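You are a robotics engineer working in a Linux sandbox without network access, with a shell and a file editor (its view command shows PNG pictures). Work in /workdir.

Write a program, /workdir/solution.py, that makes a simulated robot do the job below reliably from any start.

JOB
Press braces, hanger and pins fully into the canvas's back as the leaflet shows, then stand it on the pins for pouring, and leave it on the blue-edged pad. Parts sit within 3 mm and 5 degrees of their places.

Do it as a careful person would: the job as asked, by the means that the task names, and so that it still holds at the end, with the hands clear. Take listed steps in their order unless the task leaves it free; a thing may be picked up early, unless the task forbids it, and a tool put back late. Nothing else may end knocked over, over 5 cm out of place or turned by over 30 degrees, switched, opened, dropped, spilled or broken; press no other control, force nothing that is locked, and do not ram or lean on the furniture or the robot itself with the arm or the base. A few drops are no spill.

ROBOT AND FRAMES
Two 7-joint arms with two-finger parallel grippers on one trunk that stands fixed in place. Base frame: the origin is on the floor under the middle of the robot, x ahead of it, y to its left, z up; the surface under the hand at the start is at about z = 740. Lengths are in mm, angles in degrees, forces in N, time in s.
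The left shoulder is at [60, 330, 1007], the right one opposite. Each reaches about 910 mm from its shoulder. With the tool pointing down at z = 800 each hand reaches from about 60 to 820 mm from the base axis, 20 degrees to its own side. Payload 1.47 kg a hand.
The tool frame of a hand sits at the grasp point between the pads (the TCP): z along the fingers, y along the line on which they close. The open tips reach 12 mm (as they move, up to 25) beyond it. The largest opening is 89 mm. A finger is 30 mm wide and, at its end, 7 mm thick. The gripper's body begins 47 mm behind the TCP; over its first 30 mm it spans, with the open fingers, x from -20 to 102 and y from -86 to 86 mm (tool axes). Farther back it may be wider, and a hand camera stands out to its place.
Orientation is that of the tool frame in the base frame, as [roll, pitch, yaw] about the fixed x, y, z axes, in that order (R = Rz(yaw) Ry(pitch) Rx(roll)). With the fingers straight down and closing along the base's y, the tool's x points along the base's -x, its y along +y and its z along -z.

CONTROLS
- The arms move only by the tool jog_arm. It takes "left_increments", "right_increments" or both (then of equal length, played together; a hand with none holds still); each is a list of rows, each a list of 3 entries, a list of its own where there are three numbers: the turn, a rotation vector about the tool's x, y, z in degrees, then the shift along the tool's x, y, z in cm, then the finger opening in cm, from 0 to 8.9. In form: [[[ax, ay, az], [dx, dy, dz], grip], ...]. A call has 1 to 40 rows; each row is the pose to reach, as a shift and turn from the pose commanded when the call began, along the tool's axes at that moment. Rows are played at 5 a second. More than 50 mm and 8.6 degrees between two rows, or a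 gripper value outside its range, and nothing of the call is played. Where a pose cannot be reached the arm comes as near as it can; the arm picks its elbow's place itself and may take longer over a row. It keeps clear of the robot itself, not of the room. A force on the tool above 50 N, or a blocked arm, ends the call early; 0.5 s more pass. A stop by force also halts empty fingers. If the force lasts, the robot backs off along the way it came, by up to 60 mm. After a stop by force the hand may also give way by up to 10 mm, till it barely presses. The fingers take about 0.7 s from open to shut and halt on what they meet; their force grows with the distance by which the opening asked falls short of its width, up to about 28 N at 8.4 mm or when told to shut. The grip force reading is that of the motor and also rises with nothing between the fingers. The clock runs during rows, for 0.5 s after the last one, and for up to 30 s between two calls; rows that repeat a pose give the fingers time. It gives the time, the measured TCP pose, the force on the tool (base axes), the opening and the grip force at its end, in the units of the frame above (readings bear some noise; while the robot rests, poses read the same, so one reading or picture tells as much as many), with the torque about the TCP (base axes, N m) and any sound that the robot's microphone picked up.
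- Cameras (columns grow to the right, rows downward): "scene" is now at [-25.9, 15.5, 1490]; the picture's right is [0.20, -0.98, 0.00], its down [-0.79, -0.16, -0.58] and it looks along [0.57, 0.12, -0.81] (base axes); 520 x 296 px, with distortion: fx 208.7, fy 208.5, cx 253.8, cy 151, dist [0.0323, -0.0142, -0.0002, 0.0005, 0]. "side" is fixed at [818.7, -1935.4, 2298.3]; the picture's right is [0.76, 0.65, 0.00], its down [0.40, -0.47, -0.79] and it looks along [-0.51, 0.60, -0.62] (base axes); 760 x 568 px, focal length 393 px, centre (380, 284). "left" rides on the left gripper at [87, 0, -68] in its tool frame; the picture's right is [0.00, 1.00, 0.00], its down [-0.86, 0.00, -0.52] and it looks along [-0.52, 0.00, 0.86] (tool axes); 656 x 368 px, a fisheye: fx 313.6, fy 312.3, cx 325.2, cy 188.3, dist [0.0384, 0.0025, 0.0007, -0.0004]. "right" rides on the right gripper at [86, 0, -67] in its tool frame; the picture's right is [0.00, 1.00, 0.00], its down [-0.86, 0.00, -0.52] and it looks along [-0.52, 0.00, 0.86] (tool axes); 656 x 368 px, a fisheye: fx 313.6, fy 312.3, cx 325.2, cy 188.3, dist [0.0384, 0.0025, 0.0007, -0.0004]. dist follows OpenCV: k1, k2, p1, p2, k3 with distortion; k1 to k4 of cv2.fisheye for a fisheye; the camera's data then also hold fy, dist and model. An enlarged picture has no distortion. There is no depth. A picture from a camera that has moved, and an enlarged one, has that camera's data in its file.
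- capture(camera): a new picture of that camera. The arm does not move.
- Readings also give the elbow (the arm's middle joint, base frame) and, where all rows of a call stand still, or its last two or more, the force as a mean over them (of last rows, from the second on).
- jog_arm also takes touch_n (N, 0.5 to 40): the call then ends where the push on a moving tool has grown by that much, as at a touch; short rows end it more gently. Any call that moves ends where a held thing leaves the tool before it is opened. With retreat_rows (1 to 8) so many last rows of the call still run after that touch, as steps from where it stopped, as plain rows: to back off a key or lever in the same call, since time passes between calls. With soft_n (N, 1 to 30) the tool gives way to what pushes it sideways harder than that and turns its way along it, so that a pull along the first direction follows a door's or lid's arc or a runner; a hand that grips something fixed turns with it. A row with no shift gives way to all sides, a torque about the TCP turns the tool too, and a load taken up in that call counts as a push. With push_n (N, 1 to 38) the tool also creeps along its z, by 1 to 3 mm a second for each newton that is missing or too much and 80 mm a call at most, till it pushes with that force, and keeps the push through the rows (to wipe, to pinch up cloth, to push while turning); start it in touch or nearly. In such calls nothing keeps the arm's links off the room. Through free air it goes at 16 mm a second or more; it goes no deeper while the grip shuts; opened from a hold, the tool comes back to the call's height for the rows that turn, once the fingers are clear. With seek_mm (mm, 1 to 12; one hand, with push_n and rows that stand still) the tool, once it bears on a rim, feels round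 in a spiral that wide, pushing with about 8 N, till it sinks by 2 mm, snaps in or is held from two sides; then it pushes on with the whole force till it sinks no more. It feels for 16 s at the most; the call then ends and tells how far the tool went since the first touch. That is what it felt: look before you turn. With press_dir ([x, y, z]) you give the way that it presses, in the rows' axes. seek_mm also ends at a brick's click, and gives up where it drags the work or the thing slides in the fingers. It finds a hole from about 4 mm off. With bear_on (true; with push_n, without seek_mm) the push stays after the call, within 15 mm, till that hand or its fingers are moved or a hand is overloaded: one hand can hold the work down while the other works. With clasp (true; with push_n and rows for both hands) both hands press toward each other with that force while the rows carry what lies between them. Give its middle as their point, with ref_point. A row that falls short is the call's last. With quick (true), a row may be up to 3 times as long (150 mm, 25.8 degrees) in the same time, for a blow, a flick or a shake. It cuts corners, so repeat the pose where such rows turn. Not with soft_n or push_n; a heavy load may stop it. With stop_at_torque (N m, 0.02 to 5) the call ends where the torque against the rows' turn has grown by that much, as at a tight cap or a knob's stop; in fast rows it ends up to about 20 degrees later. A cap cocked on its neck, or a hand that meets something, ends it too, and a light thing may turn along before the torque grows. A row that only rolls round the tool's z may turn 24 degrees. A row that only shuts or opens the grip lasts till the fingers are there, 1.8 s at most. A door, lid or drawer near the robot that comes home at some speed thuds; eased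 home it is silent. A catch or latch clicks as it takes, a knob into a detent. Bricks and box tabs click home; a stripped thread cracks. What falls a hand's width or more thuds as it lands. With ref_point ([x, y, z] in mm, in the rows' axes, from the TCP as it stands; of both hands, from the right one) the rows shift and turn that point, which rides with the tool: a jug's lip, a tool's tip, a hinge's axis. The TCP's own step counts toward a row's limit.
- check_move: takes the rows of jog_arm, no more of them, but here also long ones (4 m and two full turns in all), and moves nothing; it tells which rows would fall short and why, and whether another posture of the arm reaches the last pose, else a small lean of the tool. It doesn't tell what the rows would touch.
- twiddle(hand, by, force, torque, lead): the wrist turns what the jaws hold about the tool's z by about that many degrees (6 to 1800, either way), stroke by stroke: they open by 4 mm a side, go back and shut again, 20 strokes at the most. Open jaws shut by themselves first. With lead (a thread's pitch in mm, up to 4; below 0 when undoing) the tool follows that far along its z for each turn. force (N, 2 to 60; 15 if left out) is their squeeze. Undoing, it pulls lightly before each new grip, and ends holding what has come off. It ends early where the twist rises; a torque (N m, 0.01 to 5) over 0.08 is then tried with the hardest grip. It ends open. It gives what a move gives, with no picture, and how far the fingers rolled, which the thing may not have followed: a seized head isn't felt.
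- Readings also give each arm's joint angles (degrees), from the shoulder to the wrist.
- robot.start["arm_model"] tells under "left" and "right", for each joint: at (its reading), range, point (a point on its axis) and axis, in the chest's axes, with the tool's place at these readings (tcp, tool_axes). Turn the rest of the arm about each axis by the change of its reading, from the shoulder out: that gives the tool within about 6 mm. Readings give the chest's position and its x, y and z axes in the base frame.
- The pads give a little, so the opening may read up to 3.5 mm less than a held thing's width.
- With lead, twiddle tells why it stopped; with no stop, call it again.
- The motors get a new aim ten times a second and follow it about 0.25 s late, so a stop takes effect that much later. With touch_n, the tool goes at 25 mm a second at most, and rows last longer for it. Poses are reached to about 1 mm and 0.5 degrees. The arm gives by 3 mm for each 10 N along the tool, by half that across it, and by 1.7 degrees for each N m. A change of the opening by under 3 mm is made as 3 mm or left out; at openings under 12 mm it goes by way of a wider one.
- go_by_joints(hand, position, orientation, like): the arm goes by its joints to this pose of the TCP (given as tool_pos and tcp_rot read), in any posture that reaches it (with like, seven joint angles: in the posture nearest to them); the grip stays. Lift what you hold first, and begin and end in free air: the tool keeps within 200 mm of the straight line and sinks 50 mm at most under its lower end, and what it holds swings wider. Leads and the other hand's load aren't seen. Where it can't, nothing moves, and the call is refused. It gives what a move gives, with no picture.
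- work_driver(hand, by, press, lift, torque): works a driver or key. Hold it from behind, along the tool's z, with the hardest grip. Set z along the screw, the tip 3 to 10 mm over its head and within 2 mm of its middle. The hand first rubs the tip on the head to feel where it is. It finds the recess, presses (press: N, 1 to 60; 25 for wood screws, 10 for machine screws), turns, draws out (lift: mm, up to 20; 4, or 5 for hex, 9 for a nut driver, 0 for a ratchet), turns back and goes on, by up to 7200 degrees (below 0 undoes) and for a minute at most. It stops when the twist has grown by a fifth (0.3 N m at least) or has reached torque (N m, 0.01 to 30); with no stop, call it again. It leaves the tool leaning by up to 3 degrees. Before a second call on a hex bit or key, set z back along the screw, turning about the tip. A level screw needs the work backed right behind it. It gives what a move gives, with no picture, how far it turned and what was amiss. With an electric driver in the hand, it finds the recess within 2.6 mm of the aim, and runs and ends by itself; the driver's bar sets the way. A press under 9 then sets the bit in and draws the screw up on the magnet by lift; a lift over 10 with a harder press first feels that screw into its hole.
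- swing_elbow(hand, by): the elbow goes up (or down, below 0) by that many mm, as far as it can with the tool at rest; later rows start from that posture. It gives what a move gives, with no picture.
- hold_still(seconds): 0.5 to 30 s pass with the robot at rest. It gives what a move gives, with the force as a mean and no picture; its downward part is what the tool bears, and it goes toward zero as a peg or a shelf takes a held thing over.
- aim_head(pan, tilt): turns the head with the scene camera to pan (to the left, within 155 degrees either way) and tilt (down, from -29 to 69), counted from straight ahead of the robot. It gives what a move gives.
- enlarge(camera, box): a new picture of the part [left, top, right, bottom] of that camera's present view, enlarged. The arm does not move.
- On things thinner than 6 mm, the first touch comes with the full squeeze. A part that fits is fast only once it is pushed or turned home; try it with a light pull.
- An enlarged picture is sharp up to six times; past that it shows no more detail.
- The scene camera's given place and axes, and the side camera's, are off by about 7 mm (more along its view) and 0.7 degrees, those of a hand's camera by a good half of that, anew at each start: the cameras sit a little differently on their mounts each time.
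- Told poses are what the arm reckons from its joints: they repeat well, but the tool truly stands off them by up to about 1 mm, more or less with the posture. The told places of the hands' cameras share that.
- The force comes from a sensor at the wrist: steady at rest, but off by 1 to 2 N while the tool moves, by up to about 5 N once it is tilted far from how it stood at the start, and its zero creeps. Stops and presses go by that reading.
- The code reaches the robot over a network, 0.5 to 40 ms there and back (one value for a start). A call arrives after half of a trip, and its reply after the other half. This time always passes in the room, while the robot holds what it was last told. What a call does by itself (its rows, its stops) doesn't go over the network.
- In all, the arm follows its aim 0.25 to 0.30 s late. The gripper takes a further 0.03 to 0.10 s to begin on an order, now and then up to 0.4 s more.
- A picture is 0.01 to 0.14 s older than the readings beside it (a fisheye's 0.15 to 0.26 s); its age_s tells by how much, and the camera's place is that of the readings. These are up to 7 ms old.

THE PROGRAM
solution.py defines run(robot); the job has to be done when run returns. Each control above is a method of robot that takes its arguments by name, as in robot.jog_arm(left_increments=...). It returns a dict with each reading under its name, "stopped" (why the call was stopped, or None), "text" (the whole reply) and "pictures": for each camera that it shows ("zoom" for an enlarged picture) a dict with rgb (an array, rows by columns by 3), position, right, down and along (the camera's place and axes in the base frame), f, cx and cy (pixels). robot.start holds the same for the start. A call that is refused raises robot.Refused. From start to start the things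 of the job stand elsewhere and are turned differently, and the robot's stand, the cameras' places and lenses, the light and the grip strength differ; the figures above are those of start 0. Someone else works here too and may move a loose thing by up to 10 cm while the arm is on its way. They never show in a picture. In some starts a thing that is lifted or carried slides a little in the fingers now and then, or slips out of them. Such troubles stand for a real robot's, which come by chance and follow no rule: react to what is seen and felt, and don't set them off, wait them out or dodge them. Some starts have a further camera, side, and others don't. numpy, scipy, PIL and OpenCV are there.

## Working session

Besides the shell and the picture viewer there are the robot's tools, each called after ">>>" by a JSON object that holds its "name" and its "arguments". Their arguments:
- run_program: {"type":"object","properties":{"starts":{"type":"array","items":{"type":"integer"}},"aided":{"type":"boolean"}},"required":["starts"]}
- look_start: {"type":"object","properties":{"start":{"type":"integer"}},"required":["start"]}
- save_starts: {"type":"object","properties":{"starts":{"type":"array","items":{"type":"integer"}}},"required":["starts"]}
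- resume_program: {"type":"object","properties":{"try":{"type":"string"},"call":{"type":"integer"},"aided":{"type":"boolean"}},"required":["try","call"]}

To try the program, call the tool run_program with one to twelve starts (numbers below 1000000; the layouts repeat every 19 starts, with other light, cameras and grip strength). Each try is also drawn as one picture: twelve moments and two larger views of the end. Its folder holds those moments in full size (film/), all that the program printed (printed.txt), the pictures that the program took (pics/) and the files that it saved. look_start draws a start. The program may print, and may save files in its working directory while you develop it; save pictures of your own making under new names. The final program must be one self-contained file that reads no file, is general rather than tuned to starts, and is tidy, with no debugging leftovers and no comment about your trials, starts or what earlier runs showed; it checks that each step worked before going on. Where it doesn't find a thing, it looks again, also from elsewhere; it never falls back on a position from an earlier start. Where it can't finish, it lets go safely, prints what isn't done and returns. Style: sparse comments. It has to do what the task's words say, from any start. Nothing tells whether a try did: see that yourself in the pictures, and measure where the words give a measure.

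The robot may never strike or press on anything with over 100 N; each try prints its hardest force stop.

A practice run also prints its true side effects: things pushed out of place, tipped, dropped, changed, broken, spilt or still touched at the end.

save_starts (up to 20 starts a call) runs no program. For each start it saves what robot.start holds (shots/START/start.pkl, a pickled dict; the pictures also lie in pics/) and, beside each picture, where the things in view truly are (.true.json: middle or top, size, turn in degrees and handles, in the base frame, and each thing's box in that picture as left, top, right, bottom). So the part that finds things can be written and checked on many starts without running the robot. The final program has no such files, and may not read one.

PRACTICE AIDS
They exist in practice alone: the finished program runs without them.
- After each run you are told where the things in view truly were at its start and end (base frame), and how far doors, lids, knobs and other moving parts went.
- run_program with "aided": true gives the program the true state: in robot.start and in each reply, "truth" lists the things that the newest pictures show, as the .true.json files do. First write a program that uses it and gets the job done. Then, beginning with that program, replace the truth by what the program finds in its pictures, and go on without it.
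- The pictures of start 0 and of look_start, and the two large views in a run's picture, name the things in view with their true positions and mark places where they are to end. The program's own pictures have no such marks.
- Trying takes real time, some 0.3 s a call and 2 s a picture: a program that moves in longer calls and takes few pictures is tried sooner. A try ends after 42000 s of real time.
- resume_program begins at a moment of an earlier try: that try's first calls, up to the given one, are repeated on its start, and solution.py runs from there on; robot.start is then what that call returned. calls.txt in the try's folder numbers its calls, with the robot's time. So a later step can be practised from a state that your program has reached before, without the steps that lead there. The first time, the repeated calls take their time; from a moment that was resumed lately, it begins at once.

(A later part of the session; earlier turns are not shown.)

```bash
cd /workdir; cat src/d_outline.py src/e_sight.py src/e_sight_pin.py
```

```text
def loop(corners, z=0.0):
    points = [(x, y, z) for x, y in corners]
    return list(zip(points, points[1:] + points[:1]))


def rectangle(a, b, z=0.0, x=0.0, y=0.0):
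    return loop([(x + a, y + b), (x - a, y + b), (x - a, y - b), (x + a, y - b)], z)


def corners(half):
    return np.array([(x, y, z) for x in (1, -1) for y in (1, -1) for z in (1, -1)]) * half


def along_edges(edges, step):
    """Points spread along the edges, and the edges' directions there."""
    points, directions = [], []
    for a, b in np.array(edges, float):
        n = max(1, round(norm(b - a) / step))
        points += [a + (b - a) * (k + 0.5) / n for k in range(n)]
        directions += [unit(b - a)] * n
    return np.array(points), np.array(directions)


def edge_field(pictures, grid, faint):
    """The direction of the edges in a plan view, as a vector of twice the angle and of a length up to one."""
    total, seen = 0, 0
    for picture in pictures:
        rgb, shown = picture.plan_view(grid)
        level = cv2.GaussianBlur(np.log(rgb + 12), (0, 0), 0.7)
        gx, gy = (cv2.Sobel(level, -1, dx, 1 - dx, scale=1 / 8) for dx in (1, 0))
        field = cv2.GaussianBlur(np.dstack([(gy * gy - gx * gx).sum(2), -2 * (gx * gy).sum(2)]), (0, 0), 0.6)
        shown = cv2.erode(shown.astype(np.uint8), np.ones((5, 5)))[..., None]
        total = total + shown * field / (np.linalg.norm(field, axis=2, keepdims=True) + 3 * faint ** 2)
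        seen = seen + shown
    return (total / np.maximum(seen, 1)).astype(np.float32)


def match(image, grid, template, yaws, count, apart):
    """The best places of a template, which is a function of the yaw, in a plan view: (score, pose), best first."""
    best, best_yaw = np.full(image.shape[:2], -9.0), np.zeros(image.shape[:2])
    for yaw in yaws:
        pattern = template(yaw).astype(np.float32)
        n = len(pattern) // 2
        score = cv2.matchTemplate(cv2.copyMakeBorder(image, n, n, n, n, cv2.BORDER_CONSTANT), pattern, cv2.TM_CCORR)
        best_yaw[score > best] = yaw
        best = np.maximum(best, score)
    found = []
    for _ in range(count):
        row, column = np.unravel_index(best.argmax(), best.shape)
        found.append((best[row, column], Pose(grid.at(column, row), grid.pose.R @ turn(Z, best_yaw[row, column]))))
        cv2.circle(best, (int(column), int(row)), int(apart / grid.step), -9.0, -1)
    return found


def search(pictures, grid, edges, yaws, count=1, apart=20.0, faint=0.03, absent=()):
    """Where a flat outline lies in the grid's plane; the absent edges count against a place."""
    points, directions = along_edges(list(edges) + list(absent), grid.step / 2)
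    present = len(along_edges(edges, grid.step / 2)[0])
    weights = np.where(np.arange(len(points)) < present, 1, -1)[:, None] / present
    n = int(np.linalg.norm(points[:, :2], axis=1).max() / grid.step) + 2

    def template(yaw):
        at = np.round(points @ turn(Z, yaw).T / grid.step).astype(int) + n
        angle = 2 * (np.arctan2(directions[:, 1], directions[:, 0]) + np.radians(yaw))
        pattern = np.zeros((2 * n + 1, 2 * n + 1, 2))
        np.add.at(pattern, (at[:, 1], at[:, 0]), np.stack([np.cos(angle), np.sin(angle)], 1) * weights)
        return pattern

    return match(edge_field(pictures, grid, faint), grid, template, yaws, count, apart)


def search_patch(image, grid, inside, around, radius, yaws, count=1, apart=20.0):
    """Where a plan view is higher inside a shape than around it; both are tests on x and y."""
    near = Grid(Pose(), radius, grid.step)

    def template(yaw):
        x, y, _ = np.moveaxis(near.points @ turn(Z, yaw), -1, 0)
        plus, minus = inside(x, y), around(x, y) & ~inside(x, y)
        return plus / plus.sum() - minus / minus.sum()

    return match(image.astype(np.float32), grid, template, yaws, count, apart)


def within(a, b):
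    return lambda x, y: (np.abs(x) < a) & (np.abs(y) < b)


def nudged(pose, by):
    """Shifted and turned in its own axes."""
    return pose @ Pose(by[:3], turned(by[3:]))


def edges_near(picture, points, directions, reach, faint):
    """For points on an outline: which are shown, the edge found near each, its normal, the scale and its strength."""
    uv = picture.project(points)
    tangent = picture.project(points + directions) - uv
    tangent /= np.linalg.norm(tangent, axis=1, keepdims=True) + 1e-9
    normal = tangent[:, ::-1] * (1, -1)
    scale = picture.f / np.linalg.norm(points - picture.camera.p, axis=1)
    span = max(2.5, reach * np.median(scale))
    offsets = np.arange(-np.ceil(2 * span) - 4, np.ceil(2 * span) + 5) / 2
    probes = uv[:, None] + offsets[:, None] * normal[:, None]
    shown = picture.shows(probes).all(1)
    level = sum(picture.sample(probes + s * tangent[:, None]) for s in (-2, -1, 0, 1, 2)) / 5
    level /= level.mean(1, keepdims=True) + 12
    slope = np.linalg.norm(level[:, 4:] + level[:, 3:-1] - level[:, 1:-3] - level[:, :-4], axis=2) / 3
    offsets = offsets[2:-2]
    left, middle, right = slope[:, :-2], slope[:, 1:-1], slope[:, 2:]
    worth = (middle >= left) * (middle > right) * np.sqrt(middle) * np.exp(-(offsets[1:-1] / span) ** 2)
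    pick = np.arange(len(uv)), worth.argmax(1)
    fine = 0.25 * (left - right)[pick] / np.minimum((left - 2 * middle + right)[pick], -1e-9)
    strength = (worth[pick] > 0) * middle[pick] ** 2 / (middle[pick] ** 2 + 3 * faint ** 2)
    return shown, uv + (offsets[1:-1][pick[1]] + np.clip(fine, -0.5, 0.5))[:, None] * normal, normal, scale, strength


LEVEL, FIXED = (20, 20, 0.01, 0.01, 0.01, 20), (0.01,) * 6


def fit_outline(pictures, pose, edges, reaches=(4, 2, 1), doubt=LEVEL, step=3.0, faint=0.02):
    """Moves an outline onto the pictures' edges, each way as freely as the doubt says.

    Tells the pose, and the share of the outline in view that lies on an edge.
    """
    points, directions = along_edges(edges, step)
    doubt, by, share = np.array(doubt, float), np.zeros(6), 0.0
    for reach in reaches:
        now = nudged(pose, by)
        found = [edges_near(p, now(points), directions @ now.R.T, reach, faint) for p in pictures]
        weight = np.concatenate([strength[shown] for shown, _, _, _, strength in found])
        if len(weight) < 8:
            return pose, 0.0

        def misses(by):
            at = nudged(pose, by)(points)
            return np.concatenate([(((p.project(at) - uv) * normal).sum(1) / scale)[shown]
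                                   for p, (shown, uv, normal, scale, _) in zip(pictures, found)])

        for _ in range(5):
            miss = misses(by)
            J = np.stack([misses(by + 0.01 * d) - miss for d in np.eye(6)], 1) / 0.01
            w = weight / (1 + (3 * miss / reach) ** 2) / reach ** 2
            by = by - np.linalg.solve(J.T * w @ J + np.diag(doubt ** -2), J.T * w @ miss + by / doubt ** 2)
        share = float(np.mean(weight * np.exp(-(1.5 * misses(by) / reach) ** 2)))
    return nudged(pose, by), share


def refit(pictures, pose, edges, shifts, *arguments):
    """The best of several fits, begun from the pose shifted in its own axes."""
    return max((fit_outline(pictures, pose @ Pose(shift), edges, *arguments) for shift in shifts), key=lambda fit: fit[1])


FRAME = rectangle(*CANVAS) + rectangle(*(CANVAS - BAR))
POCKETS = [edge for yaw, inner, end in ((0, 139.8, 153.8), (90, 101.7, 115.4), (180, 139.8, 153.8), (270, 101.7, 115.4))
           for edge in flat(0, 0, 0, yaw)(loop([(inner, 12.85), (end, 12.85), (end, -12.85), (inner, -12.85)])[:3])]
RINGS = np.vstack([PIN_HOLES, HANGER_HOLES])
PAD_EDGES = rectangle(*PAD) + rectangle(*(PAD - PAD_BORDER))

# The leaflet leans back from its foot; its largest black drawing is this far along and up the sheet.
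SHEET = Pose(R=turn(X, 62))
SHEET_HALF = np.array([210.0, 150.0])
DRAWING, DRAWING_HALF = np.array([123.5, 66.0, 0.0]), np.array([66.5, 52.0])


def brightness(rgb):
    return np.log(rgb.mean(-1) + 8)


def find_pad(picture):
    grid = Grid(flat(600, 50, TABLE, 0), (400, 500), 5)
    rgb, shown = picture.plan_view(grid)
    blue = np.log(rgb[..., 2] + 12) - np.log(rgb[..., 0] + 12)
    outer, inner = within(*PAD), within(*(PAD - PAD_BORDER))
    score, pad = search_patch(np.clip(blue - np.median(blue[shown]), 0, 0.5) * shown, grid,
                              lambda x, y: outer(x, y) & ~inner(x, y), within(*(PAD + 30)), 350, range(-45, 45, 3))[0]
    dbg('pad', score, pad, fit_outline([picture], pad, PAD_EDGES, (10, 5, 3), step=10))  #DBG
    return fit_outline([picture], pad, PAD_EDGES, (10, 5, 3), step=10)[0] if score > 0.06 else None


def find_leaflet(picture, pad):
    """The pose of the leaflet's foot, which stands behind the pad."""
    edges, fits = SHEET(rectangle(*SHEET_HALF, y=SHEET_HALF[1]) + 3 * rectangle(*DRAWING_HALF, 0, *DRAWING[:2])), []
    for behind in (170, 240):
        grid = Grid(flat(pad.p[0] + behind, pad.p[1], TABLE, -90) @ SHEET @ Pose((0, 70, 0)), (480, 160), 4)
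        dark = -brightness(picture.plan_view(grid)[0])
        for score, drawing in search_patch(dark, grid, within(*DRAWING_HALF), within(*(DRAWING_HALF + 16)), 90, [0], 2, 100):
            middle = picture.on_level(picture.project(drawing.p), TABLE + SHEET(DRAWING)[2])
            starts = [Pose(middle - turn(Z, yaw) @ SHEET(DRAWING), turn(Z, yaw)) for yaw in range(-110, -65, 5)]
            fits += [fit_outline([picture], start, edges, (14, 8, 5), step=10) for start in starts if score > 0.5]
    foot, share = max(fits, key=lambda fit: fit[1], default=(None, 0))
    dbg('leaflet', foot, share)  #DBG
    return foot if share > 0.45 else None


def back_up(picture, canvas):
    """Whether the canvas shows its wooden bars."""
    rgb = picture.sample(picture.project(canvas(along_edges(rectangle(*(CANVAS - BAR / 2)), 20)[0]))[None])[0] + 8
    dbg('back up', np.median(rgb[:, 0] / rgb[:, 2]))  #DBG
    return np.median(rgb[:, 0] / rgb[:, 2]) > 1.4


def find_ring(picture, place, reach):
    """Where in the picture the dark ring round a hole of the canvas is."""
    grid, spot = Grid(Pose(place), reach + 6.5, 0.25), Grid(Pose(), 6.5, 0.25)
    rgb, shown = picture.plan_view(grid)
    if shown.mean() < 0.5:
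        return None
    radius, pixel = np.hypot(spot.x, spot.y), norm(place - picture.camera.p) / picture.f
    ring = np.where(radius < 3.55, np.clip(1.5 * pixel - 0.3, 0, 0.75), radius < 4.95)
    pattern = cv2.GaussianBlur(-ring.astype(np.float32), (0, 0), max(2, 3 * pixel))
    score = cv2.matchTemplate(np.ascontiguousarray(rgb[..., 0]), pattern, cv2.TM_CCOEFF_NORMED)
    row, column = np.unravel_index(score.argmax(), score.shape)
    inside = 0 < row < len(score) - 1 and 0 < column < len(score) - 1
    if score.max() < 0.6 or not inside or not shown[row:row + len(ring), column:column + len(ring)].all():
        return None
    lines = score[row, column - 1:column + 2], score[row - 1:row + 2, column]
    fine = [0.5 * (a - c) / min(a - 2 * b + c, -1e-9) for a, b, c in lines]
    return picture.project(grid.at(*(spot.count + (column, row) + fine)))


def find_rings(picture, canvas, reach, rings):
    found = [(picture, ring, find_ring(picture, canvas(ring), reach)) for ring in rings]
    return [f for f in found if f[2] is not None]


def fit_rings(sights, canvas):
    def misses(by):
        pose = canvas @ flat(by[0], by[1], 0, by[2])
        return np.concatenate([(p.on_level(uv, BACK) - pose(ring))[:2] for p, ring, uv in sights] + [by / (50, 50, 1)])

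    by = least_squares(misses, np.zeros(3), loss='soft_l1', f_scale=0.4).x
    return canvas @ flat(by[0], by[1], 0, by[2])


def fit_camera(sights, canvas):
    """How a hand's camera sits off its told place, and where the canvas is, from rings seen from several sides."""
    def misses(by):
        pose = canvas @ flat(by[6], by[7], 0, by[8])
        for picture, _, _ in sights:
            picture.camera = nudged(picture.told, by[:6])
        return np.concatenate([(p.on_level(uv, BACK) - pose(ring))[:2] for p, ring, uv in sights] +
                              [by[:3] / 12, by[3:6] / 1.5])

    by = least_squares(misses, np.zeros(9), loss='soft_l1', f_scale=0.5).x
    by = least_squares(misses, by, loss='cauchy', f_scale=0.7).x
    allowed = [0.7 + norm(p.camera.p - canvas(ring)) / 130 for p, ring, _ in sights]
    agreeing = (np.linalg.norm(misses(by)[:-6].reshape(-1, 2), axis=1) < allowed).sum()
    return nudged(Pose(), by[:6]), canvas @ flat(by[6], by[7], 0, by[8]), agreeing


# A brace's frame: origin in the middle of its upper face, x along it.
Brace = namedtuple('Brace', 'name half seat')
LONG = Brace('long brace', np.array([153.5, 12.5, 5.0]), Pose())
SHORT = Brace('short brace', np.array([115.0, 12.5, 5.0]), flat(0, 0, 0, 90))


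def brace_edges(brace):
    edges = rectangle(*brace.half[:2])
    return edges + 3 * edges[1::2]


def woodiness(rgb):
    return np.log(np.maximum(rgb[..., 0] - rgb[..., 2], 0) + 25)


def find_brace(picture, brace, grid):
    """The brace's pose, and how well the faintest of its sides and ends shows."""
    a, b, _ = brace.half
    rgb, shown = picture.plan_view(grid)
    table, yaws = np.median(woodiness(rgb)[shown]), np.arange(0, 180, 1.5)
    beyond = [((s * (a + 6), y, 0), (s * (a + 46), y, 0)) for s in (1, -1) for y in (b, -b)]
    found = search([picture], grid, brace_edges(brace), yaws, 4, 12, absent=beyond)
    found += search_patch((woodiness(rgb) - table) * shown, grid, within(a, b), within(a + 30, b + 8), a + 35, yaws, 3, 12)
    fits = []
    for _, pose in found:
        pose, _ = fit_outline([picture], pose, brace_edges(brace), (8, 4, 2, 1), (8, 5, 10, 0.01, 0.01, 3))
        ends = [Grid(pose @ Pose((x, 0, 0)), (8, 8), 2) for x in (a - 12, 12 - a, a + 12, -a - 12)]
        level = [woodiness(picture.plan_view(g)[0]).mean() for g in ends]
        wooden = min(level[:2]) > table + 0.1 and min(np.subtract(level[:2], level[2:])) > -0.15
        fits.append((pose, wooden * min(fit_outline([picture], pose, [e], (1.2,), FIXED, 2)[1] for e in rectangle(a, b))))
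    dbg(brace.name, [(round(s, 2), p.p.round().tolist()) for p, s in fits])  #DBG
    return max(fits, key=lambda fit: fit[1])


# The hanger's frame: origin in the middle of its back, x along it, y toward its teeth, z away from its prongs.
HANGER = np.array([24.5, 6.0, 8.0])
PRONG = 8.0
HANGER_SEAT = flat(0, HANGER_HOLES[0, 1], HANGER[2], 180)
ON_SIDE = Pose(-Z * HANGER[1], turn(X, 90))
SIDE_EDGES = loop([(24.5, 0), (24.5, 8), (14.5, 8), (14.5, 1.5), (-14.5, 1.5), (-14.5, 8), (-24.5, 8), (-24.5, 0)])
PRONG_EDGES = [((x + side, 9.5, -6), (x + side, 14.5, -6)) for x in (19, -19) for side in (1.25, -1.25)]
NOT_HANGER = [((-13, 8, 0), (13, 8, 0))] + [((s * 27, y, 0), (s * 37, y, 0)) for s in (1, -1) for y in (0, 8)]
BLOCK = np.array([55.0, 90.0, 10.0])


def find_hangers(pictures, area):
    """Likely places of the hanger lying on its side, as poses of the side that is up."""
    grid = Grid(area.pose.moved(Z * 2 * HANGER[1]), area.half, 1.0)
    found = [pose for p in pictures for _, pose in search([p], grid, SIDE_EDGES, range(0, 360, 6), 3, 25, absent=NOT_HANGER)]
    fits = [fit_outline(pictures, pose, SIDE_EDGES + PRONG_EDGES, (1.5, 1), (2, 2, 0.01, 0.01, 0.01, 4), 1.5) for pose in found]
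    fits.sort(key=lambda fit: -fit[1])
    dbg('hangers', [(p.p.round().tolist(), round(s, 2)) for p, s in fits])  #DBG
    return [pose for k, (pose, _) in enumerate(fits) if all(norm(pose.p - p.p) > 15 for p, _ in fits[:k])]


def find_block(pictures, area):
    grid = Grid(area.pose.moved(Z * 2 * BLOCK[2]), area.half, 2.5)
    score, pose = search(pictures, grid, rectangle(*BLOCK[:2]), range(0, 180, 2))[0]
    return fit_outline(pictures, pose, rectangle(*BLOCK[:2]))[0] if score > 0.6 else None


# A pin's frame: origin under its flange, z toward its head. The profile gives radius and height.
PIN_PROFILE = np.array([(0, 0), (9.1, 0), (9.1, 3.05), (5.95, 5.85), (6.4, 21.8), (10.8, 26.8), (11.2, 31.0),
                        (10.5, 31.75), (0, 31.75)])
PIN_HEIGHT, NEEDLE, HEAD, HEAD_MIDDLE = 31.75, 11.2, 22.4, 29.4
PIN_RIMS = np.array([r * heading(a) + z * Z for r, z in [(0, -NEEDLE), *PIN_PROFILE[[1, 6]]] for a in range(0, 360, 20)])


def redness(rgb):
    red = (rgb[..., 0] - 2 * rgb[..., 1] + rgb[..., 2]) / (rgb[..., 0] + rgb[..., 1] + 25)
    return red - np.median(red[red < 0.2])


def off_pin(points):
    """How far points in a pin's frame lie outside its body."""
    q = np.stack([np.hypot(points[..., 0], points[..., 1]), points[..., 2]], -1)[..., None, :]
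    a, step = PIN_PROFILE[:-1], np.diff(PIN_PROFILE, axis=0)
    share = np.clip(((q - a) * step).sum(-1) / (step ** 2).sum(1), 0, 1)
    distance = np.linalg.norm(q - a - share[..., None] * step, axis=-1).min(-1)
    inside = q[..., 0, 0] < np.interp(q[..., 0, 1], PIN_PROFILE[1:-1, 1], PIN_PROFILE[1:-1, 0], left=-1, right=-1)
    return np.where(inside, -distance, distance)


@lru_cache(maxsize=8)
def red_rims(picture, glint):
    """The rims of red things, and where these are not just the borders of a glint of that many pixels."""
    red = (cv2.GaussianBlur(redness(picture.rgb), (0, 0), 1.0) > 0.11).astype(np.uint8)
    whole = cv2.morphologyEx(red, cv2.MORPH_CLOSE, cv2.getStructuringElement(cv2.MORPH_ELLIPSE, (glint, glint)))
    outside = cv2.dilate(1 - whole, np.ones((3, 3)))
    return cv2.findContours(red, cv2.RETR_EXTERNAL, cv2.CHAIN_APPROX_NONE)[0], outside


def red_rays(picture, place, radius, count):
    """Lines of sight along the rims of red things near a place."""
    scale = picture.f / norm(place - picture.camera.p)
    rims, outside = red_rims(picture, 2 * int(1.2 * scale) + 1)
    rims = [r[:, 0] for r in rims if len(r) > 25 * scale]
    if not rims:
        return np.zeros((0, 3))
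    uv = np.vstack(rims)
    tangent = np.vstack([np.roll(r, -3, 0) - np.roll(r, 3, 0) for r in rims]) + 1e-6
    near = np.linalg.norm(uv - picture.project(place), axis=1) < radius * scale
    keep = np.flatnonzero(near * outside[uv[:, 1], uv[:, 0]] * picture.shows(uv))
    if not len(keep):
        return np.zeros((0, 3))
    keep = keep[::-(-len(keep) // count)]
    uv, tangent = uv[keep], tangent[keep]
    outward = tangent[:, ::-1] * (-1, 1) / np.linalg.norm(tangent, axis=1, keepdims=True)
    span = np.clip(0.6 * scale, 2.5, 4)
    offsets = np.linspace(-span, span, 17)
    probes = uv[:, None] + offsets[:, None] * outward[:, None]
    rgb = picture.sample(probes)
    contrast = rgb[:, :1] - rgb[:, -1:]
    share = np.clip(((rgb - rgb[:, -1:]) * contrast).sum(2) / ((contrast ** 2).sum(2) + 1e-6), 0, 1)
    rays = picture.rays(uv + (span * 17 / 16 * (2 * share.mean(1) - 1))[:, None] * outward)[picture.shows(probes).all(1)]
    return rays / np.linalg.norm(rays, axis=1, keepdims=True)


def pin_misses(pin, eyes, rays):
    """By how much each line of sight misses the pin's rim."""
    eyes, rays = pin.inv()(eyes), rays @ pin.R
    depth = ((Z * PIN_HEIGHT / 2 - eyes) * rays).sum(1)
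    for span in (20, 2.5, 0.3):
        depths = depth[:, None] + np.linspace(-span, span, 17)
        off = off_pin(eyes[:, None] + depths[..., None] * rays[:, None])
        depth = depths[np.arange(len(rays)), off.argmin(1)]
    return off.min(1), eyes + depth[:, None] * rays


def fit_pin(pictures, start, doubt, count=130):
    """Fits a pin to the red rims in the pictures; tells its pose, and the share of those rims that it explains."""
    rays = [red_rays(p, pin_middle(start), 28, count) for p in pictures]
    eyes = np.vstack([np.tile(p.camera.p, (len(r), 1)) for p, r in zip(pictures, rays)])
    rays, doubt, by = np.vstack(rays), np.array(doubt, float), np.zeros(6)
    if len(rays) < 15:
        return start, 0.0

    def pose(by):
        return nudged(Pose(pin_middle(start), start.R), by) @ Pose(-Z * PIN_HEIGHT / 2)

    for reach in (6, 5, 4, 3, 2, 1.5, 1, 1, 0.7, 0.7, 0.5, 0.5):
        miss, touch = pin_misses(pose(by), eyes, rays)
        touch = pose(by)(touch)
        J = (off_pin(np.array([pose(by + 0.05 * d).inv()(touch) for d in np.eye(6)])) - miss).T / 0.05
        w = 1 / (1 + (miss / reach) ** 2) ** 2 / reach ** 2
        by = by - np.linalg.solve(J.T * w @ J + np.diag(doubt ** -2), J.T * w @ miss + by / doubt ** 2)
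    miss = pin_misses(pose(by), eyes, rays)[0]
    return pose(by), float(np.mean(np.exp(-(miss / 0.8) ** 2) - (miss < -1.5)))


def lying_pin(middle, yaw, tilt=86.0):
    """A pin with its head toward the yaw."""
    return Pose(middle, turn(Z, yaw) @ turn(Y, tilt)) @ Pose(-Z * PIN_HEIGHT / 2)


def pin_middle(pin):
    return pin(Z * PIN_HEIGHT / 2)


def hide_pin(picture, pin, margin):
    picture.hide(pin([(HEAD / 2 + margin) * heading(a) + z * Z for a in range(0, 360, 20) for z in (-margin, PIN_HEIGHT + margin)]))


def find_pins(pictures, area):
    """The pins that lie or stand in an area, which has to be in at least two of the pictures; the plainest come first."""
    grid = Grid(area.pose.moved(Z * 11), area.half, 2.0)
    spots, pins = [], []
    for picture in pictures:
        rgb, shown = picture.plan_view(grid)
        red = np.clip(redness(rgb) / 0.3, 0, 1) * shown
        spots += [(score, pose, picture) for score, pose
                  in search_patch(red, grid, within(15, 7), within(20, 14), 26, range(0, 180, 15), 7, 17) if score > 0.35]
    spots.sort(key=lambda spot: -spot[0])
    for least in (0.65, 0.35):
        for _, pose, picture in spots:
            uv = picture.project(pose.p)
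            if not picture.shows(uv):
                continue
            starts = [lying_pin(picture.on_level(uv, TABLE + z), pose.yaw + a, tilt)
                      for z, tilt in ((11, 86), (22, 100)) for a in (0, 180)]
            starts.append(lying_pin(picture.on_level(uv, TABLE + 38), 0, 0))
            pin, share = max((fit_pin(pictures, s, (10, 10, 10, 25, 25, 0.01), 50) for s in starts), key=lambda fit: fit[1])
            dbg('pin', pin_middle(pin), bearing(pin.R[:, 2]), np.degrees(np.arccos(pin.R[2, 2])), share)  #DBG
            if share > least and -6 < pin(PIN_RIMS)[:, 2].min() - TABLE < 32:
                pins.append(pin)
                for other in pictures:
                    hide_pin(other, pin, 0.5)
    return pins
```

```bash
cd /workdir; cat src/f_bench.py src/g_canvas.py src/g_press.py
```

```text
BARE, WHOLE = ('canvas',), ('canvas', 'fitted')


class Bench:
    """The hands, and what is known of the things on the table."""

    def __init__(self, robot):
        self.robot, self.things = robot, {'mast': Box(Pose((-100, 0, 1150)), np.array([75, 75, 450]))}
        self.readings = dict(robot.start, snaps=0)
        self.left, self.right = (Hand(robot, side, self.things, self.readings) for side in ('left', 'right'))
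        self.left.other, self.right.other = self.right, self.left
        self.pad = self.canvas = None
        self.fitted, self.pins, self.tried = {}, [], []

    @property
    def snaps(self):
        """How many snaps have been heard in the present step."""
        return self.readings['snaps']

    def boxes(self, but=()):
        return chosen(self.things, but)

    def forget(self, kind):
        for name in [name for name in self.things if name.startswith(kind)]:
            del self.things[name]

    def worn(self, grip):
        """The cost of a grip that is like one that was tried before."""
        return sum(2 * (length < 30) + 2 * (length < 8 and angle < 8) for length, angle in map(grip.apart, self.tried))

    def use(self, hand):
        """Takes the other hand out of the way."""
        hand.other.park()
        return hand

    def put_canvas(self, pose):
        self.canvas = pose
        self.things['canvas cloth'] = Box(pose @ Pose(-Z * (THICK - 1)), np.append(CANVAS, 1))
        for k in range(4):
            a, b = np.roll(CANVAS, k)
            bar = flat(0, 0, 0, 90 * k) @ Pose((0, b - BAR / 2, -THICK / 2))
            self.things['canvas bar %d' % k] = Box(pose @ bar, np.array([a, BAR / 2, THICK / 2]))
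        self.forget('fitted')
        for name, box in self.fitted.items():
            self.things['fitted ' + name] = Box(pose @ box.pose, box.half)

    def hide_fitted(self, picture, kinds, margin):
        for name, box in self.fitted.items():
            if name.startswith(kinds):
                picture.hide((self.canvas @ box.pose)(corners(box.half + margin)))

    def scene_pictures(self):
        """Pictures from the head with the arms out of the way, first as it stands and then turned about."""
        self.left.park()
        self.right.park()
        self.left.wait()
        for pan in (None, 0, 25, -25):
            if pan is not None:
                self.robot.aim_head(pan=pan, tilt=50)
                self.left.wait()
            yield Picture(self.robot.enlarge(camera='scene', box=[120, 45, 390, 199])['pictures']['zoom'])

    def spot_canvas(self, picture):
        score, pose = search([picture], Grid(flat(600, 50, BACK, 0), (420, 520), 4), FRAME, range(0, 180, 2))[0]
        return fit_outline([picture], pose, FRAME, (8, 4), step=8)[0] if score > 0.5 else None

    def survey(self):
        """Finds the pad, the canvas and the leaflet roughly, with the head's camera."""
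        for picture in self.scene_pictures():
            self.pad, canvas = find_pad(picture), self.spot_canvas(picture)
            leaflet = self.pad and find_leaflet(picture, self.pad)
            if canvas and leaflet:
                self.put_leaflet(leaflet)
                return self.put_canvas(canvas)
        raise Trouble('the pad, the canvas and the leaflet were not all found')

    def see_pad(self):
        """Finds the pad and the leaflet finely, with a hand's camera."""
        hand = self.use(self.left)
        for distance in (460, 420, 500):
            hand.visit(self.pad.p, distance, off=0)
            pad = find_pad(hand.look(self.pad(corners(np.append(PAD + 50, 0)))))
            sheet = self.things['leaflet'].pose
            hand.visit(sheet((40, -50, 0)), distance, slants=(40, 30, 50), off=0)
            leaflet = pad and find_leaflet(hand.look(sheet(corners(np.append(SHEET_HALF + 40, 0)))), pad)
            if leaflet:
                self.pad = pad
                return self.put_leaflet(leaflet)
        raise Trouble('the pad and the leaflet were not found')

    def put_leaflet(self, foot):
        self.things['leaflet'] = Box(foot @ SHEET @ Pose((0, SHEET_HALF[1], -20)), np.append(SHEET_HALF + 5, 25))

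    def open_rings(self):
        return [ring for ring in RINGS if all(box_distance(box, ring) > 1 for box in self.fitted.values())]

    def hanger_side(self, picture, pose):
        """How well the picture shows the hanger, or its holes, where they are on a canvas at that pose."""
        if 'hanger' in self.fitted:
            return fit_outline([picture], pose @ HANGER_SEAT, rectangle(*HANGER[:2]), (3, 1.2), (2, 2, *FIXED[2:]), 1.5)[1]
        return len(find_rings(picture, pose, 7, HANGER_HOLES)) / 2

    def see_canvas(self, hand):
        """Finds the canvas, which lies on its face, from above."""
        self.use(hand)
        if self.canvas.R[2, 2] < 0.9:
            self.put_canvas(flat(*self.canvas.p[:2], BACK, self.canvas.yaw))
        for attempt in range(4):
            hand.visit(self.canvas.p, 400 + 30 * (attempt % 2), off=2)
            hand.clear_view()
            picture = hand.look(self.canvas(corners(np.append(CANVAS, 0))), 25 + 40 * attempt)
            score, pose = search([picture], Grid(Pose(self.canvas.p), 360, 3), FRAME, range(0, 180, 2))[0]
            pose, _ = fit_outline([picture], pose, FRAME, (6, 3), step=6)
            ways = [pose, pose @ flat(0, 0, 0, 180)]
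            sides = [self.hanger_side(picture, way) + 0.05 * way.R[:, 0] @ self.canvas.R[:, 0] for way in ways]
            dbg('canvas', score, pose, sides)  #DBG
            if score > 0.45 and back_up(picture, pose):
                pose, centred = ways[np.argmax(sides)], norm(pose.p - self.canvas.p) < 60
                sights = find_rings(picture, pose, 7, self.open_rings())
                self.put_canvas(fit_rings(sights, pose) if len(sights) > 2 else pose)
                dbg('   ->', self.canvas, true(self.robot, 'pouring canvas'))  #DBG
                if centred and (np.ptp(sides) > 0.2 or attempt > 1):
                    return picture
            elif not hand.load:
                self.put_canvas(next(filter(None, map(self.spot_canvas, self.scene_pictures())), self.canvas))
        raise Trouble('the canvas was not found')

    def check_canvas(self, picture):
        """Corrects the canvas's place from a close picture; tells whether it was there."""
        self.hide_fitted(picture, ('pin', 'hanger'), 3)
        edges = FRAME + 3 * POCKETS + [edge for brace in (LONG, SHORT) if brace.name in self.fitted
                                       for edge in brace.seat(rectangle(*brace.half[:2]))]
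        shifts = [(x, y, 0) for x in (0, -4, 4) for y in (0, -4, 4)]
        pose, share = refit([picture], self.canvas, edges, shifts, (3, 1.5, 1), (4, 4, 0.01, 0.01, 0.01, 1.5), 2.5)
        each_way = [fit_outline([picture], pose, [(a, b) for a, b in edges if abs(a[k] - b[k]) > 1], (1,), FIXED, 1.5)[1]
                    for k in (0, 1)]
        dbg('check canvas', pose, share, np.round(each_way, 2))  #DBG
        found = share > 0.4 and min(each_way) > 0.25
        if found:
            self.put_canvas(pose)
        return found

    def check_holes(self, picture, holes):
        """Corrects the canvas's place so that these holes lie where a close picture shows them."""
        if not self.check_canvas(picture):
            return False
        found = [(hole, find_ring(picture, self.canvas(hole), 4)) for hole in holes]
        shifts = [picture.on_level(uv, BACK) - self.canvas(hole) for hole, uv in found if uv is not None]
        dbg('holes', shifts)  #DBG
        if shifts:
            self.put_canvas(self.canvas.moved(np.mean(shifts, 0)))
        return bool(shifts)

    def calibrate(self, hand):
        """Learns the camera's seat on the hand from the canvas's rings."""
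        hand.correction = Pose()
        sights, canvas = find_rings(self.see_canvas(hand), self.canvas, 7, RINGS), self.canvas
        near = min(canvas(PIN_HOLES), key=lambda p: abs(norm(p - hand.shoulder) - 560))
        for target, distance, azimuth, slant, margin in (
                (canvas.p, 330, 80, 0, 220), (near, 170, 80, 0, 25), (near, 170, 0, 30, 25),
                (near, 170, -80, 0, 25), (canvas.p, 330, -80, 0, 220), (canvas.p, 330, 0, 30, 220)):
            options = list(product((1, 0.75, 0.5, 0.25), (0, 15, 30, -15, -30)))
            hand.begin([[hand.viewpoint(target, distance, bearing(target - hand.shoulder) + a * azimuth, slant + s, 5)]
                        for a, s in options], [3 - 3 * a + abs(s) / 15 for a, s in options], fingers=True)
            sights += find_rings(hand.look(target, margin), canvas, 13, RINGS)
            hand.correction, canvas, agreeing = fit_camera(sights, canvas)
        dbg('calibration', len(sights), hand.correction, canvas, agreeing)  #DBG
        if agreeing < max(15, 0.8 * len(sights)):
            raise Trouble('the pictures of the %s camera do not agree' % hand.side)
        self.put_canvas(canvas)

    def scan(self, hand, area):
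        """Pictures from above that show each place of an area of the table twice."""
        self.use(hand)
        a, b = area.half
        pictures = []
        for x, distance, half in ((-0.46 * a, 320, 0.63 * a), (0.46 * a, 320, 0.63 * a), (0, 430, a)):
            hand.visit(area.pose((x, 0, 0)), distance, off=2)
            hand.clear_view()
            pictures.append(hand.look(area.pose((x, 0, 0) + corners((half, b, 0)))))
            self.hide_fitted(pictures[-1], 'pin', 4)
        return pictures

    def areas(self, side):
        """Where to look for things that belong to one side of the pad: there first, then everywhere else."""
        for y, b in ((340 * side, 200), (0, 250), (600 * side, 150), (-340 * side, 200)):
            middle = self.pad @ Pose((10, y, 0))
            if abs(middle.p[1]) < 800:
                yield self.left if middle.p[1] > 100 else self.right, Box(middle, (270, b))

    def see_brace(self, brace):
        self.things.pop(brace.name, None)
        for hand, area in self.areas(1):
            for shift, distance in ((0, 440), (-100, 380), (100, 380)):
                self.use(hand).visit(area.pose((shift, 0, 0)), distance, off=2)
                hand.clear_view()
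                picture = hand.look(area.pose(corners((*area.half, 0))))
                pose, share = find_brace(picture, brace, Grid(area.pose.moved(25 * Z), area.half, 2))
                if share > 0.65:
                    dbg('   ->', pose, true(self.robot, brace.name))  #DBG
                    self.things[brace.name] = Box(pose @ Pose(-Z * brace.half[2]), brace.half)
                    self.things.setdefault('rest of ' + brace.name, Box(flat(*pose.p[:2], TABLE + 9, pose.yaw), (112, 28, 9)))
                    return pose
        raise Trouble('the %s was not found' % brace.name)

    def see_small_parts(self):
        """Looks over one area after another, notes the loose pins and their block, and yields the pictures."""
        self.put_pins([])
        for k, (hand, area) in enumerate(self.areas(-1)):
            pictures = self.scan(hand, area)
            block = find_block(pictures, area) if k == 0 else None
            if block:
                self.things['block'] = Box(block @ Pose(-Z * BLOCK[2]), BLOCK)
            known = [box.pose.p for name, box in self.things.items() if name.startswith(('loose pin', 'fitted pin'))]
            self.put_pins(self.pins + [p for p in find_pins(pictures, area) if all(norm(pin_middle(p) - k) > 15 for k in known)])
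            yield hand, area, pictures

    def put_pins(self, pins):
        self.pins = pins
        self.forget('loose pin')
        for k, pin in enumerate(pins):
            self.things['loose pin %d' % k] = Box(Pose(pin_middle(pin), pin.R), (9.5, 9.5, PIN_HEIGHT / 2))


def pinch(place, R, gap, depth):
    """The tool pose whose fingertips, at that gap, reach by depth past a place between them."""
    return Pose(place + R[:, 2] * (depth - tip(gap)), R)


def bar_grip(bar, offset, azimuth, lean=0.0):
    """A grip from above across one of the canvas's four bars, in the canvas's frame."""
    place = (offset, CANVAS[1 - bar % 2] - BAR / 2, 3.5 - THICK + 15 * np.sin(np.radians(abs(lean))))
    return flat(0, 0, 0, 90 * bar) @ pinch(np.array(place), tool_axes(azimuth, lean), BAR, 0)


def take_bar(bench, hand, grip, put_back):
    """Grips the canvas, starting from above the grip."""
    hand.grip(BAR + 18)
    before = bench.canvas
    bench.tried.append(before @ grip)
    if not bench.check_canvas(hand.look(before(grip.p + 15 * grip.R[:, 2]), 130)) or bench.canvas.apart(before)[0] > 5:
        raise Trouble('the canvas is not where it was')
    pose = bench.canvas @ grip
    hand.go(pose.moved(20 * Z))
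    if hand.feel(pose) > 3:
        raise Trouble('the fingers met something over the canvas')
    hand.take('canvas', BAR, put_back)


def clear_place(bench, yaw, cost):
    """The cheapest place on the pad for the canvas at that yaw that keeps well clear of other things."""
    rim = along_edges(rectangle(*CANVAS, -8), 15)[0]
    boxes = bench.boxes(but=WHOLE)
    nearest = np.abs(PIN_HOLES @ turn(Z, yaw)[0]).max() + 5 - PAD[0]

    def badness(pose):
        room = min(box_distance(box, pose(rim)).min() for box in boxes)
        return max(0, 40 - room) + 10 * max(0, 18 - room) + cost(pose)

    return min((bench.pad @ flat(x, y, THICK, yaw) for x in np.arange(nearest, 1, 10) for y in range(-100, 61, 10)), key=badness)


def work_place(bench, yaw):
    def cost(pose):
        far = np.linalg.norm((pose(PIN_HOLES) - bench.right.shoulder)[:, :2], axis=1).max()
        return max(0, far - 800) / 4 + abs(pose.p[0] - 520) / 20 + abs(pose.p[1] - bench.pad.p[1]) / 20

    return clear_place(bench, yaw, cost)


def carry_canvas(bench, goal):
    """Lifts the canvas by a bar and lays it at the goal; tells whether a hand could do that in one go."""
    start, lift, boxes = bench.canvas, 50 * Z, bench.boxes(but=WHOLE)
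    swing = min(bench.pad([(x, y, THICK) for x in (-70, -50, -85) for y in range(-40, 41, 10)]),
                key=lambda p: max(0, norm(CANVAS) + 15 - min(box_distance(b, p) for b in boxes)) + norm(p - goal.p) / 20) + lift
    twist = wrap(goal.yaw - start.yaw)
    paths = []
    for angle in [twist] + [twist - np.sign(twist) * 360] * (abs(twist) > 150):
        turning = [flat(*swing, start.yaw + a) for a in np.linspace(0, angle, 7)] if abs(angle) > 12 else []
        paths.append([start.moved(60 * Z), start, start.moved(lift), *turning, goal.moved(lift), goal])
    grips = [(bar_grip(bar, s * offset, azimuth, lean), bar % 2 + offset / 50 + abs(lean) / 8)
             for bar in range(4) for offset in ((46, 85), (34, 65))[bar % 2] for s in (1, -1)
             for azimuth in (0, 180) for lean in (0, 15, -15)]
    options = [(path, grip, cost + bench.worn(start @ grip)) for path in paths for grip, cost in grips
               if finger_room([start @ grip], BAR + 18, bench.boxes(but=BARE))[0] > 2
               and finger_room([goal @ grip], BAR + 18, boxes)[0] > 2]
    for hand in (bench.left, bench.right):
        found = hand.plan([[pose @ grip for pose in path] for path, grip, _ in options], [o[2] for o in options],
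                          BAR + 18, skip=WHOLE)
        if found:
            break
    else:
        return False
    path, grip, _ = options[found.number]
    bench.use(hand).travel(path[0] @ grip, found.posture)
    take_bar(bench, hand, grip, lambda: hand.feel(Pose(np.append(hand.pose.p[:2], (start @ grip).p[2]), hand.pose.R), 8))
    hand.go(*[pose @ grip for pose in path[2:-1]], (goal @ grip).moved(8 * Z), speed=100, spin=25)
    hand.feel(goal @ grip, 8)
    bench.put_canvas(goal)
    hand.grip(BAR + 18)
    hand.go(hand.pose.moved(60 * Z))
    return True


def lay_out_canvas(bench, yaw=90, leeway=15):
    """Brings the canvas to where both hands reach it, lying across in front of the robot."""
    goal = work_place(bench, yaw)
    for _ in range(4):
        bench.see_canvas(bench.left)
        length, angle = bench.canvas.apart(goal)
        dbg('lay out', goal, length, angle)  #DBG
        if length < leeway and angle < leeway / 4:
            return
        stops = sorted((work_place(bench, yaw + a) for a in (90, -90)), key=lambda stop: bench.canvas.apart(stop)[1])
        if not any(carry_canvas(bench, stop) for stop in [goal] + stops):
            break
    raise Trouble('the canvas could not be laid out')


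def lowest_finger(pose, gap):
    balls = finger_balls(gap)
    return (pose(balls[:, :3])[:, 2] - balls[:, 3]).min()


def cramped(bench, pose, gap, name):
    """The cost of bringing the open fingers down to a pose round the named thing; high where they would touch."""
    room = finger_room([pose.moved(z * Z) for z in (0, 8, 18)], gap, bench.boxes(but=(name, 'canvas cloth'))).min()
    return max(0, 6 - room) / 2 if room > 1 and lowest_finger(pose, gap) > TABLE + 0.5 else 99


def approach(bench, hand, options):
    """Brings the hand over the cheapest grip that it has room for and can reach; tells that option.

    An option is the thing's name and pose, the grip in its frame, the width gripped and a cost.
    """
    options = [(cost + crowding + bench.worn(pose @ grip), (name, pose, grip, width)) for name, pose, grip, width, cost in options
               for crowding in [cramped(bench, pose @ grip, width + 9, name)] if crowding < 20]
    options.sort(key=lambda option: option[0])
    for batch in (options[:25], options[25:200]):
        ways = [[(pose @ grip).moved(z * Z) for z in (70, 0)] for _, (_, pose, grip, _) in batch]
        found = batch and hand.plan(ways, [cost for cost, _ in batch], batch[0][1][3] + 9)
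        if found:
            bench.tried.append(ways[found.number][1])
            bench.use(hand).travel(ways[found.number][0], found.posture)
            return batch[found.number][1]
    return None


def pinch_at(hand, pose, width, name):
    """Lowers the open fingers round a thing and shuts them on it."""
    def put_back():
        hand.begin([[pose.moved(45 * Z)]])
        hand.feel(pose, 4)

    hand.go(pose.moved(20 * Z))
    hand.settle(pose.moved(20 * Z), 1)
    if hand.feel(pose, 4) > 2.5:
        raise Trouble('the fingers met something over the ' + name)
    hand.take(name, width, put_back)


def put_aside(bench, hand, points, pitches=(0,)):
    """Lays a small thing, whose outermost points are given in the tool's frame, on a free spot that is easy to reach.

    The hand is turned by one of the pitches about the line on which it closes.
    """
    spots = bench.pad([(x, y, 0) for x in range(-150, 121, 15) for y in range(-440, 100, 15)])
    room = np.min([box_distance(box, spots + 10 * Z) for box in bench.boxes()], 0)
    cost = np.maximum(0, 75 - room) / 8 + np.abs(np.linalg.norm((spots - bench.right.shoulder)[:, :2], axis=1) - 470) / 60
    options = [(k, a, pitch) for k in np.argsort(cost)[:36:6] for a in (0, 50, -50, 100, -100) for pitch in pitches]
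    poses = []
    for k, a, pitch in options:
        R = turn(Z, a) @ hand.pose.R @ turn(Y, pitch)
        thing = points @ R.T
        poses.append(Pose(spots[k] - np.append(thing.mean(0)[:2], thing[:, 2].min()), R))
    pose = poses[hand.begin([[p.moved(50 * Z), p] for p in poses], [cost[k] + abs(a) / 100 for k, a, _ in options])]
    hand.go(pose.moved(15 * Z))
    hand.feel(pose.moved(0.5 * Z), 3)
    hand.release(50)


def fingertips_at(place, azimuth, lean):
    """The pose of a shut hand that bears on a place from above."""
    return Pose(place, tool_axes(azimuth, lean)) @ Pose((13 * np.sign(lean), 0, -tip(0) - 2 * np.tan(np.radians(abs(lean)))))


def bring_fingertips(bench, place, skip):
    """Brings a shut hand over a place, as upright as can be; tells the hand, its azimuth and its lean."""
    for leans in ((0,), (5, 10), (16, 24)):
        options = [(a, lean) for lean in leans for a in (0, -40, 40, -80, 80)]
        for hand in sorted((bench.left, bench.right), key=lambda h: norm(h.pose.p - place) + 2 * norm(h.shoulder - place)):
            out = bearing(place - hand.shoulder)
            poses = [fingertips_at(place, out + a, lean) for a, lean in options]
            found = hand.plan([[pose.moved(40 * Z), pose.moved(-12 * Z)] for pose in poses],
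                              [lean / 4 + abs(a) / 200 for a, lean in options], 0, skip)
            if found:
                bench.use(hand).travel(poses[found.number].moved(40 * Z), found.posture)
                return hand, out + options[found.number][0], options[found.number][1]
    raise Trouble('no hand reaches the place to press')


def press(bench, spot, name):
    """Presses on a spot, given in the canvas's frame, ever harder until the part snaps home; tells how proud it stands."""
    for _ in range(3):
        hand, azimuth, lean = bring_fingertips(bench, bench.canvas(spot), ('canvas', 'fitted ' + name))
        hand.grip(0)
        if bench.check_canvas(hand.look(bench.canvas(spot), 130)):
            break
        bench.see_canvas(hand)
    else:
        raise Trouble('the canvas is not where it was')
    pose = fingertips_at(bench.canvas(spot), azimuth, lean)
    hand.go(pose.moved(15 * Z))
    if hand.move(pose.moved(-5 * Z), speed=20, touch_n=4):
        dbg('press', hand.side, lean, name, spot, hand.pose.p[2] - pose.p[2])  #DBG
        for force in (12, 20, 26, 32, 38, 38):
            if force == 12 or not bench.snaps:
                hand.push(force, [hand.pose] * 10, soft_n=1)
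                dbg('   ', force, hand.force, hand.pose.p - pose.p, bench.snaps)  #DBG
    proud = hand.pose.p[2] - pose.p[2]
    hand.ease_off()
    hand.go(pose.moved(40 * Z))
    return proud


def fit(bench, name, lay, spots, box):
    """Lays a part in its seat, unless it lies there already, and presses it until it is heard to snap home."""
    if name not in bench.fitted and not bench.snaps:
        lay()
    bench.fitted[name] = box
    bench.put_canvas(bench.canvas)
    for spot in spots:
        proud = press(bench, spot, name)
        if bench.snaps:
            return
        if proud < -3.5:
            break
    del bench.fitted[name]
    bench.put_canvas(bench.canvas)
    raise Trouble('the %s did not snap home' % name)


def wiggle(hand, part, force, radius, twist=0.0):
    """Bears down lightly while the held part goes round a widening spiral, so that it drops into its seat."""
    here = hand.pose
    angles, radii = 0.8 * np.arange(39), np.linspace(0.3, 1, 39)
    hand.push(force, [here.swung(turn(Z, twist * r * np.sin(1.7 * a)), part).moved(radius * r * heading(np.degrees(a)))
                      for a, r in zip(angles, radii)] + [here])
```

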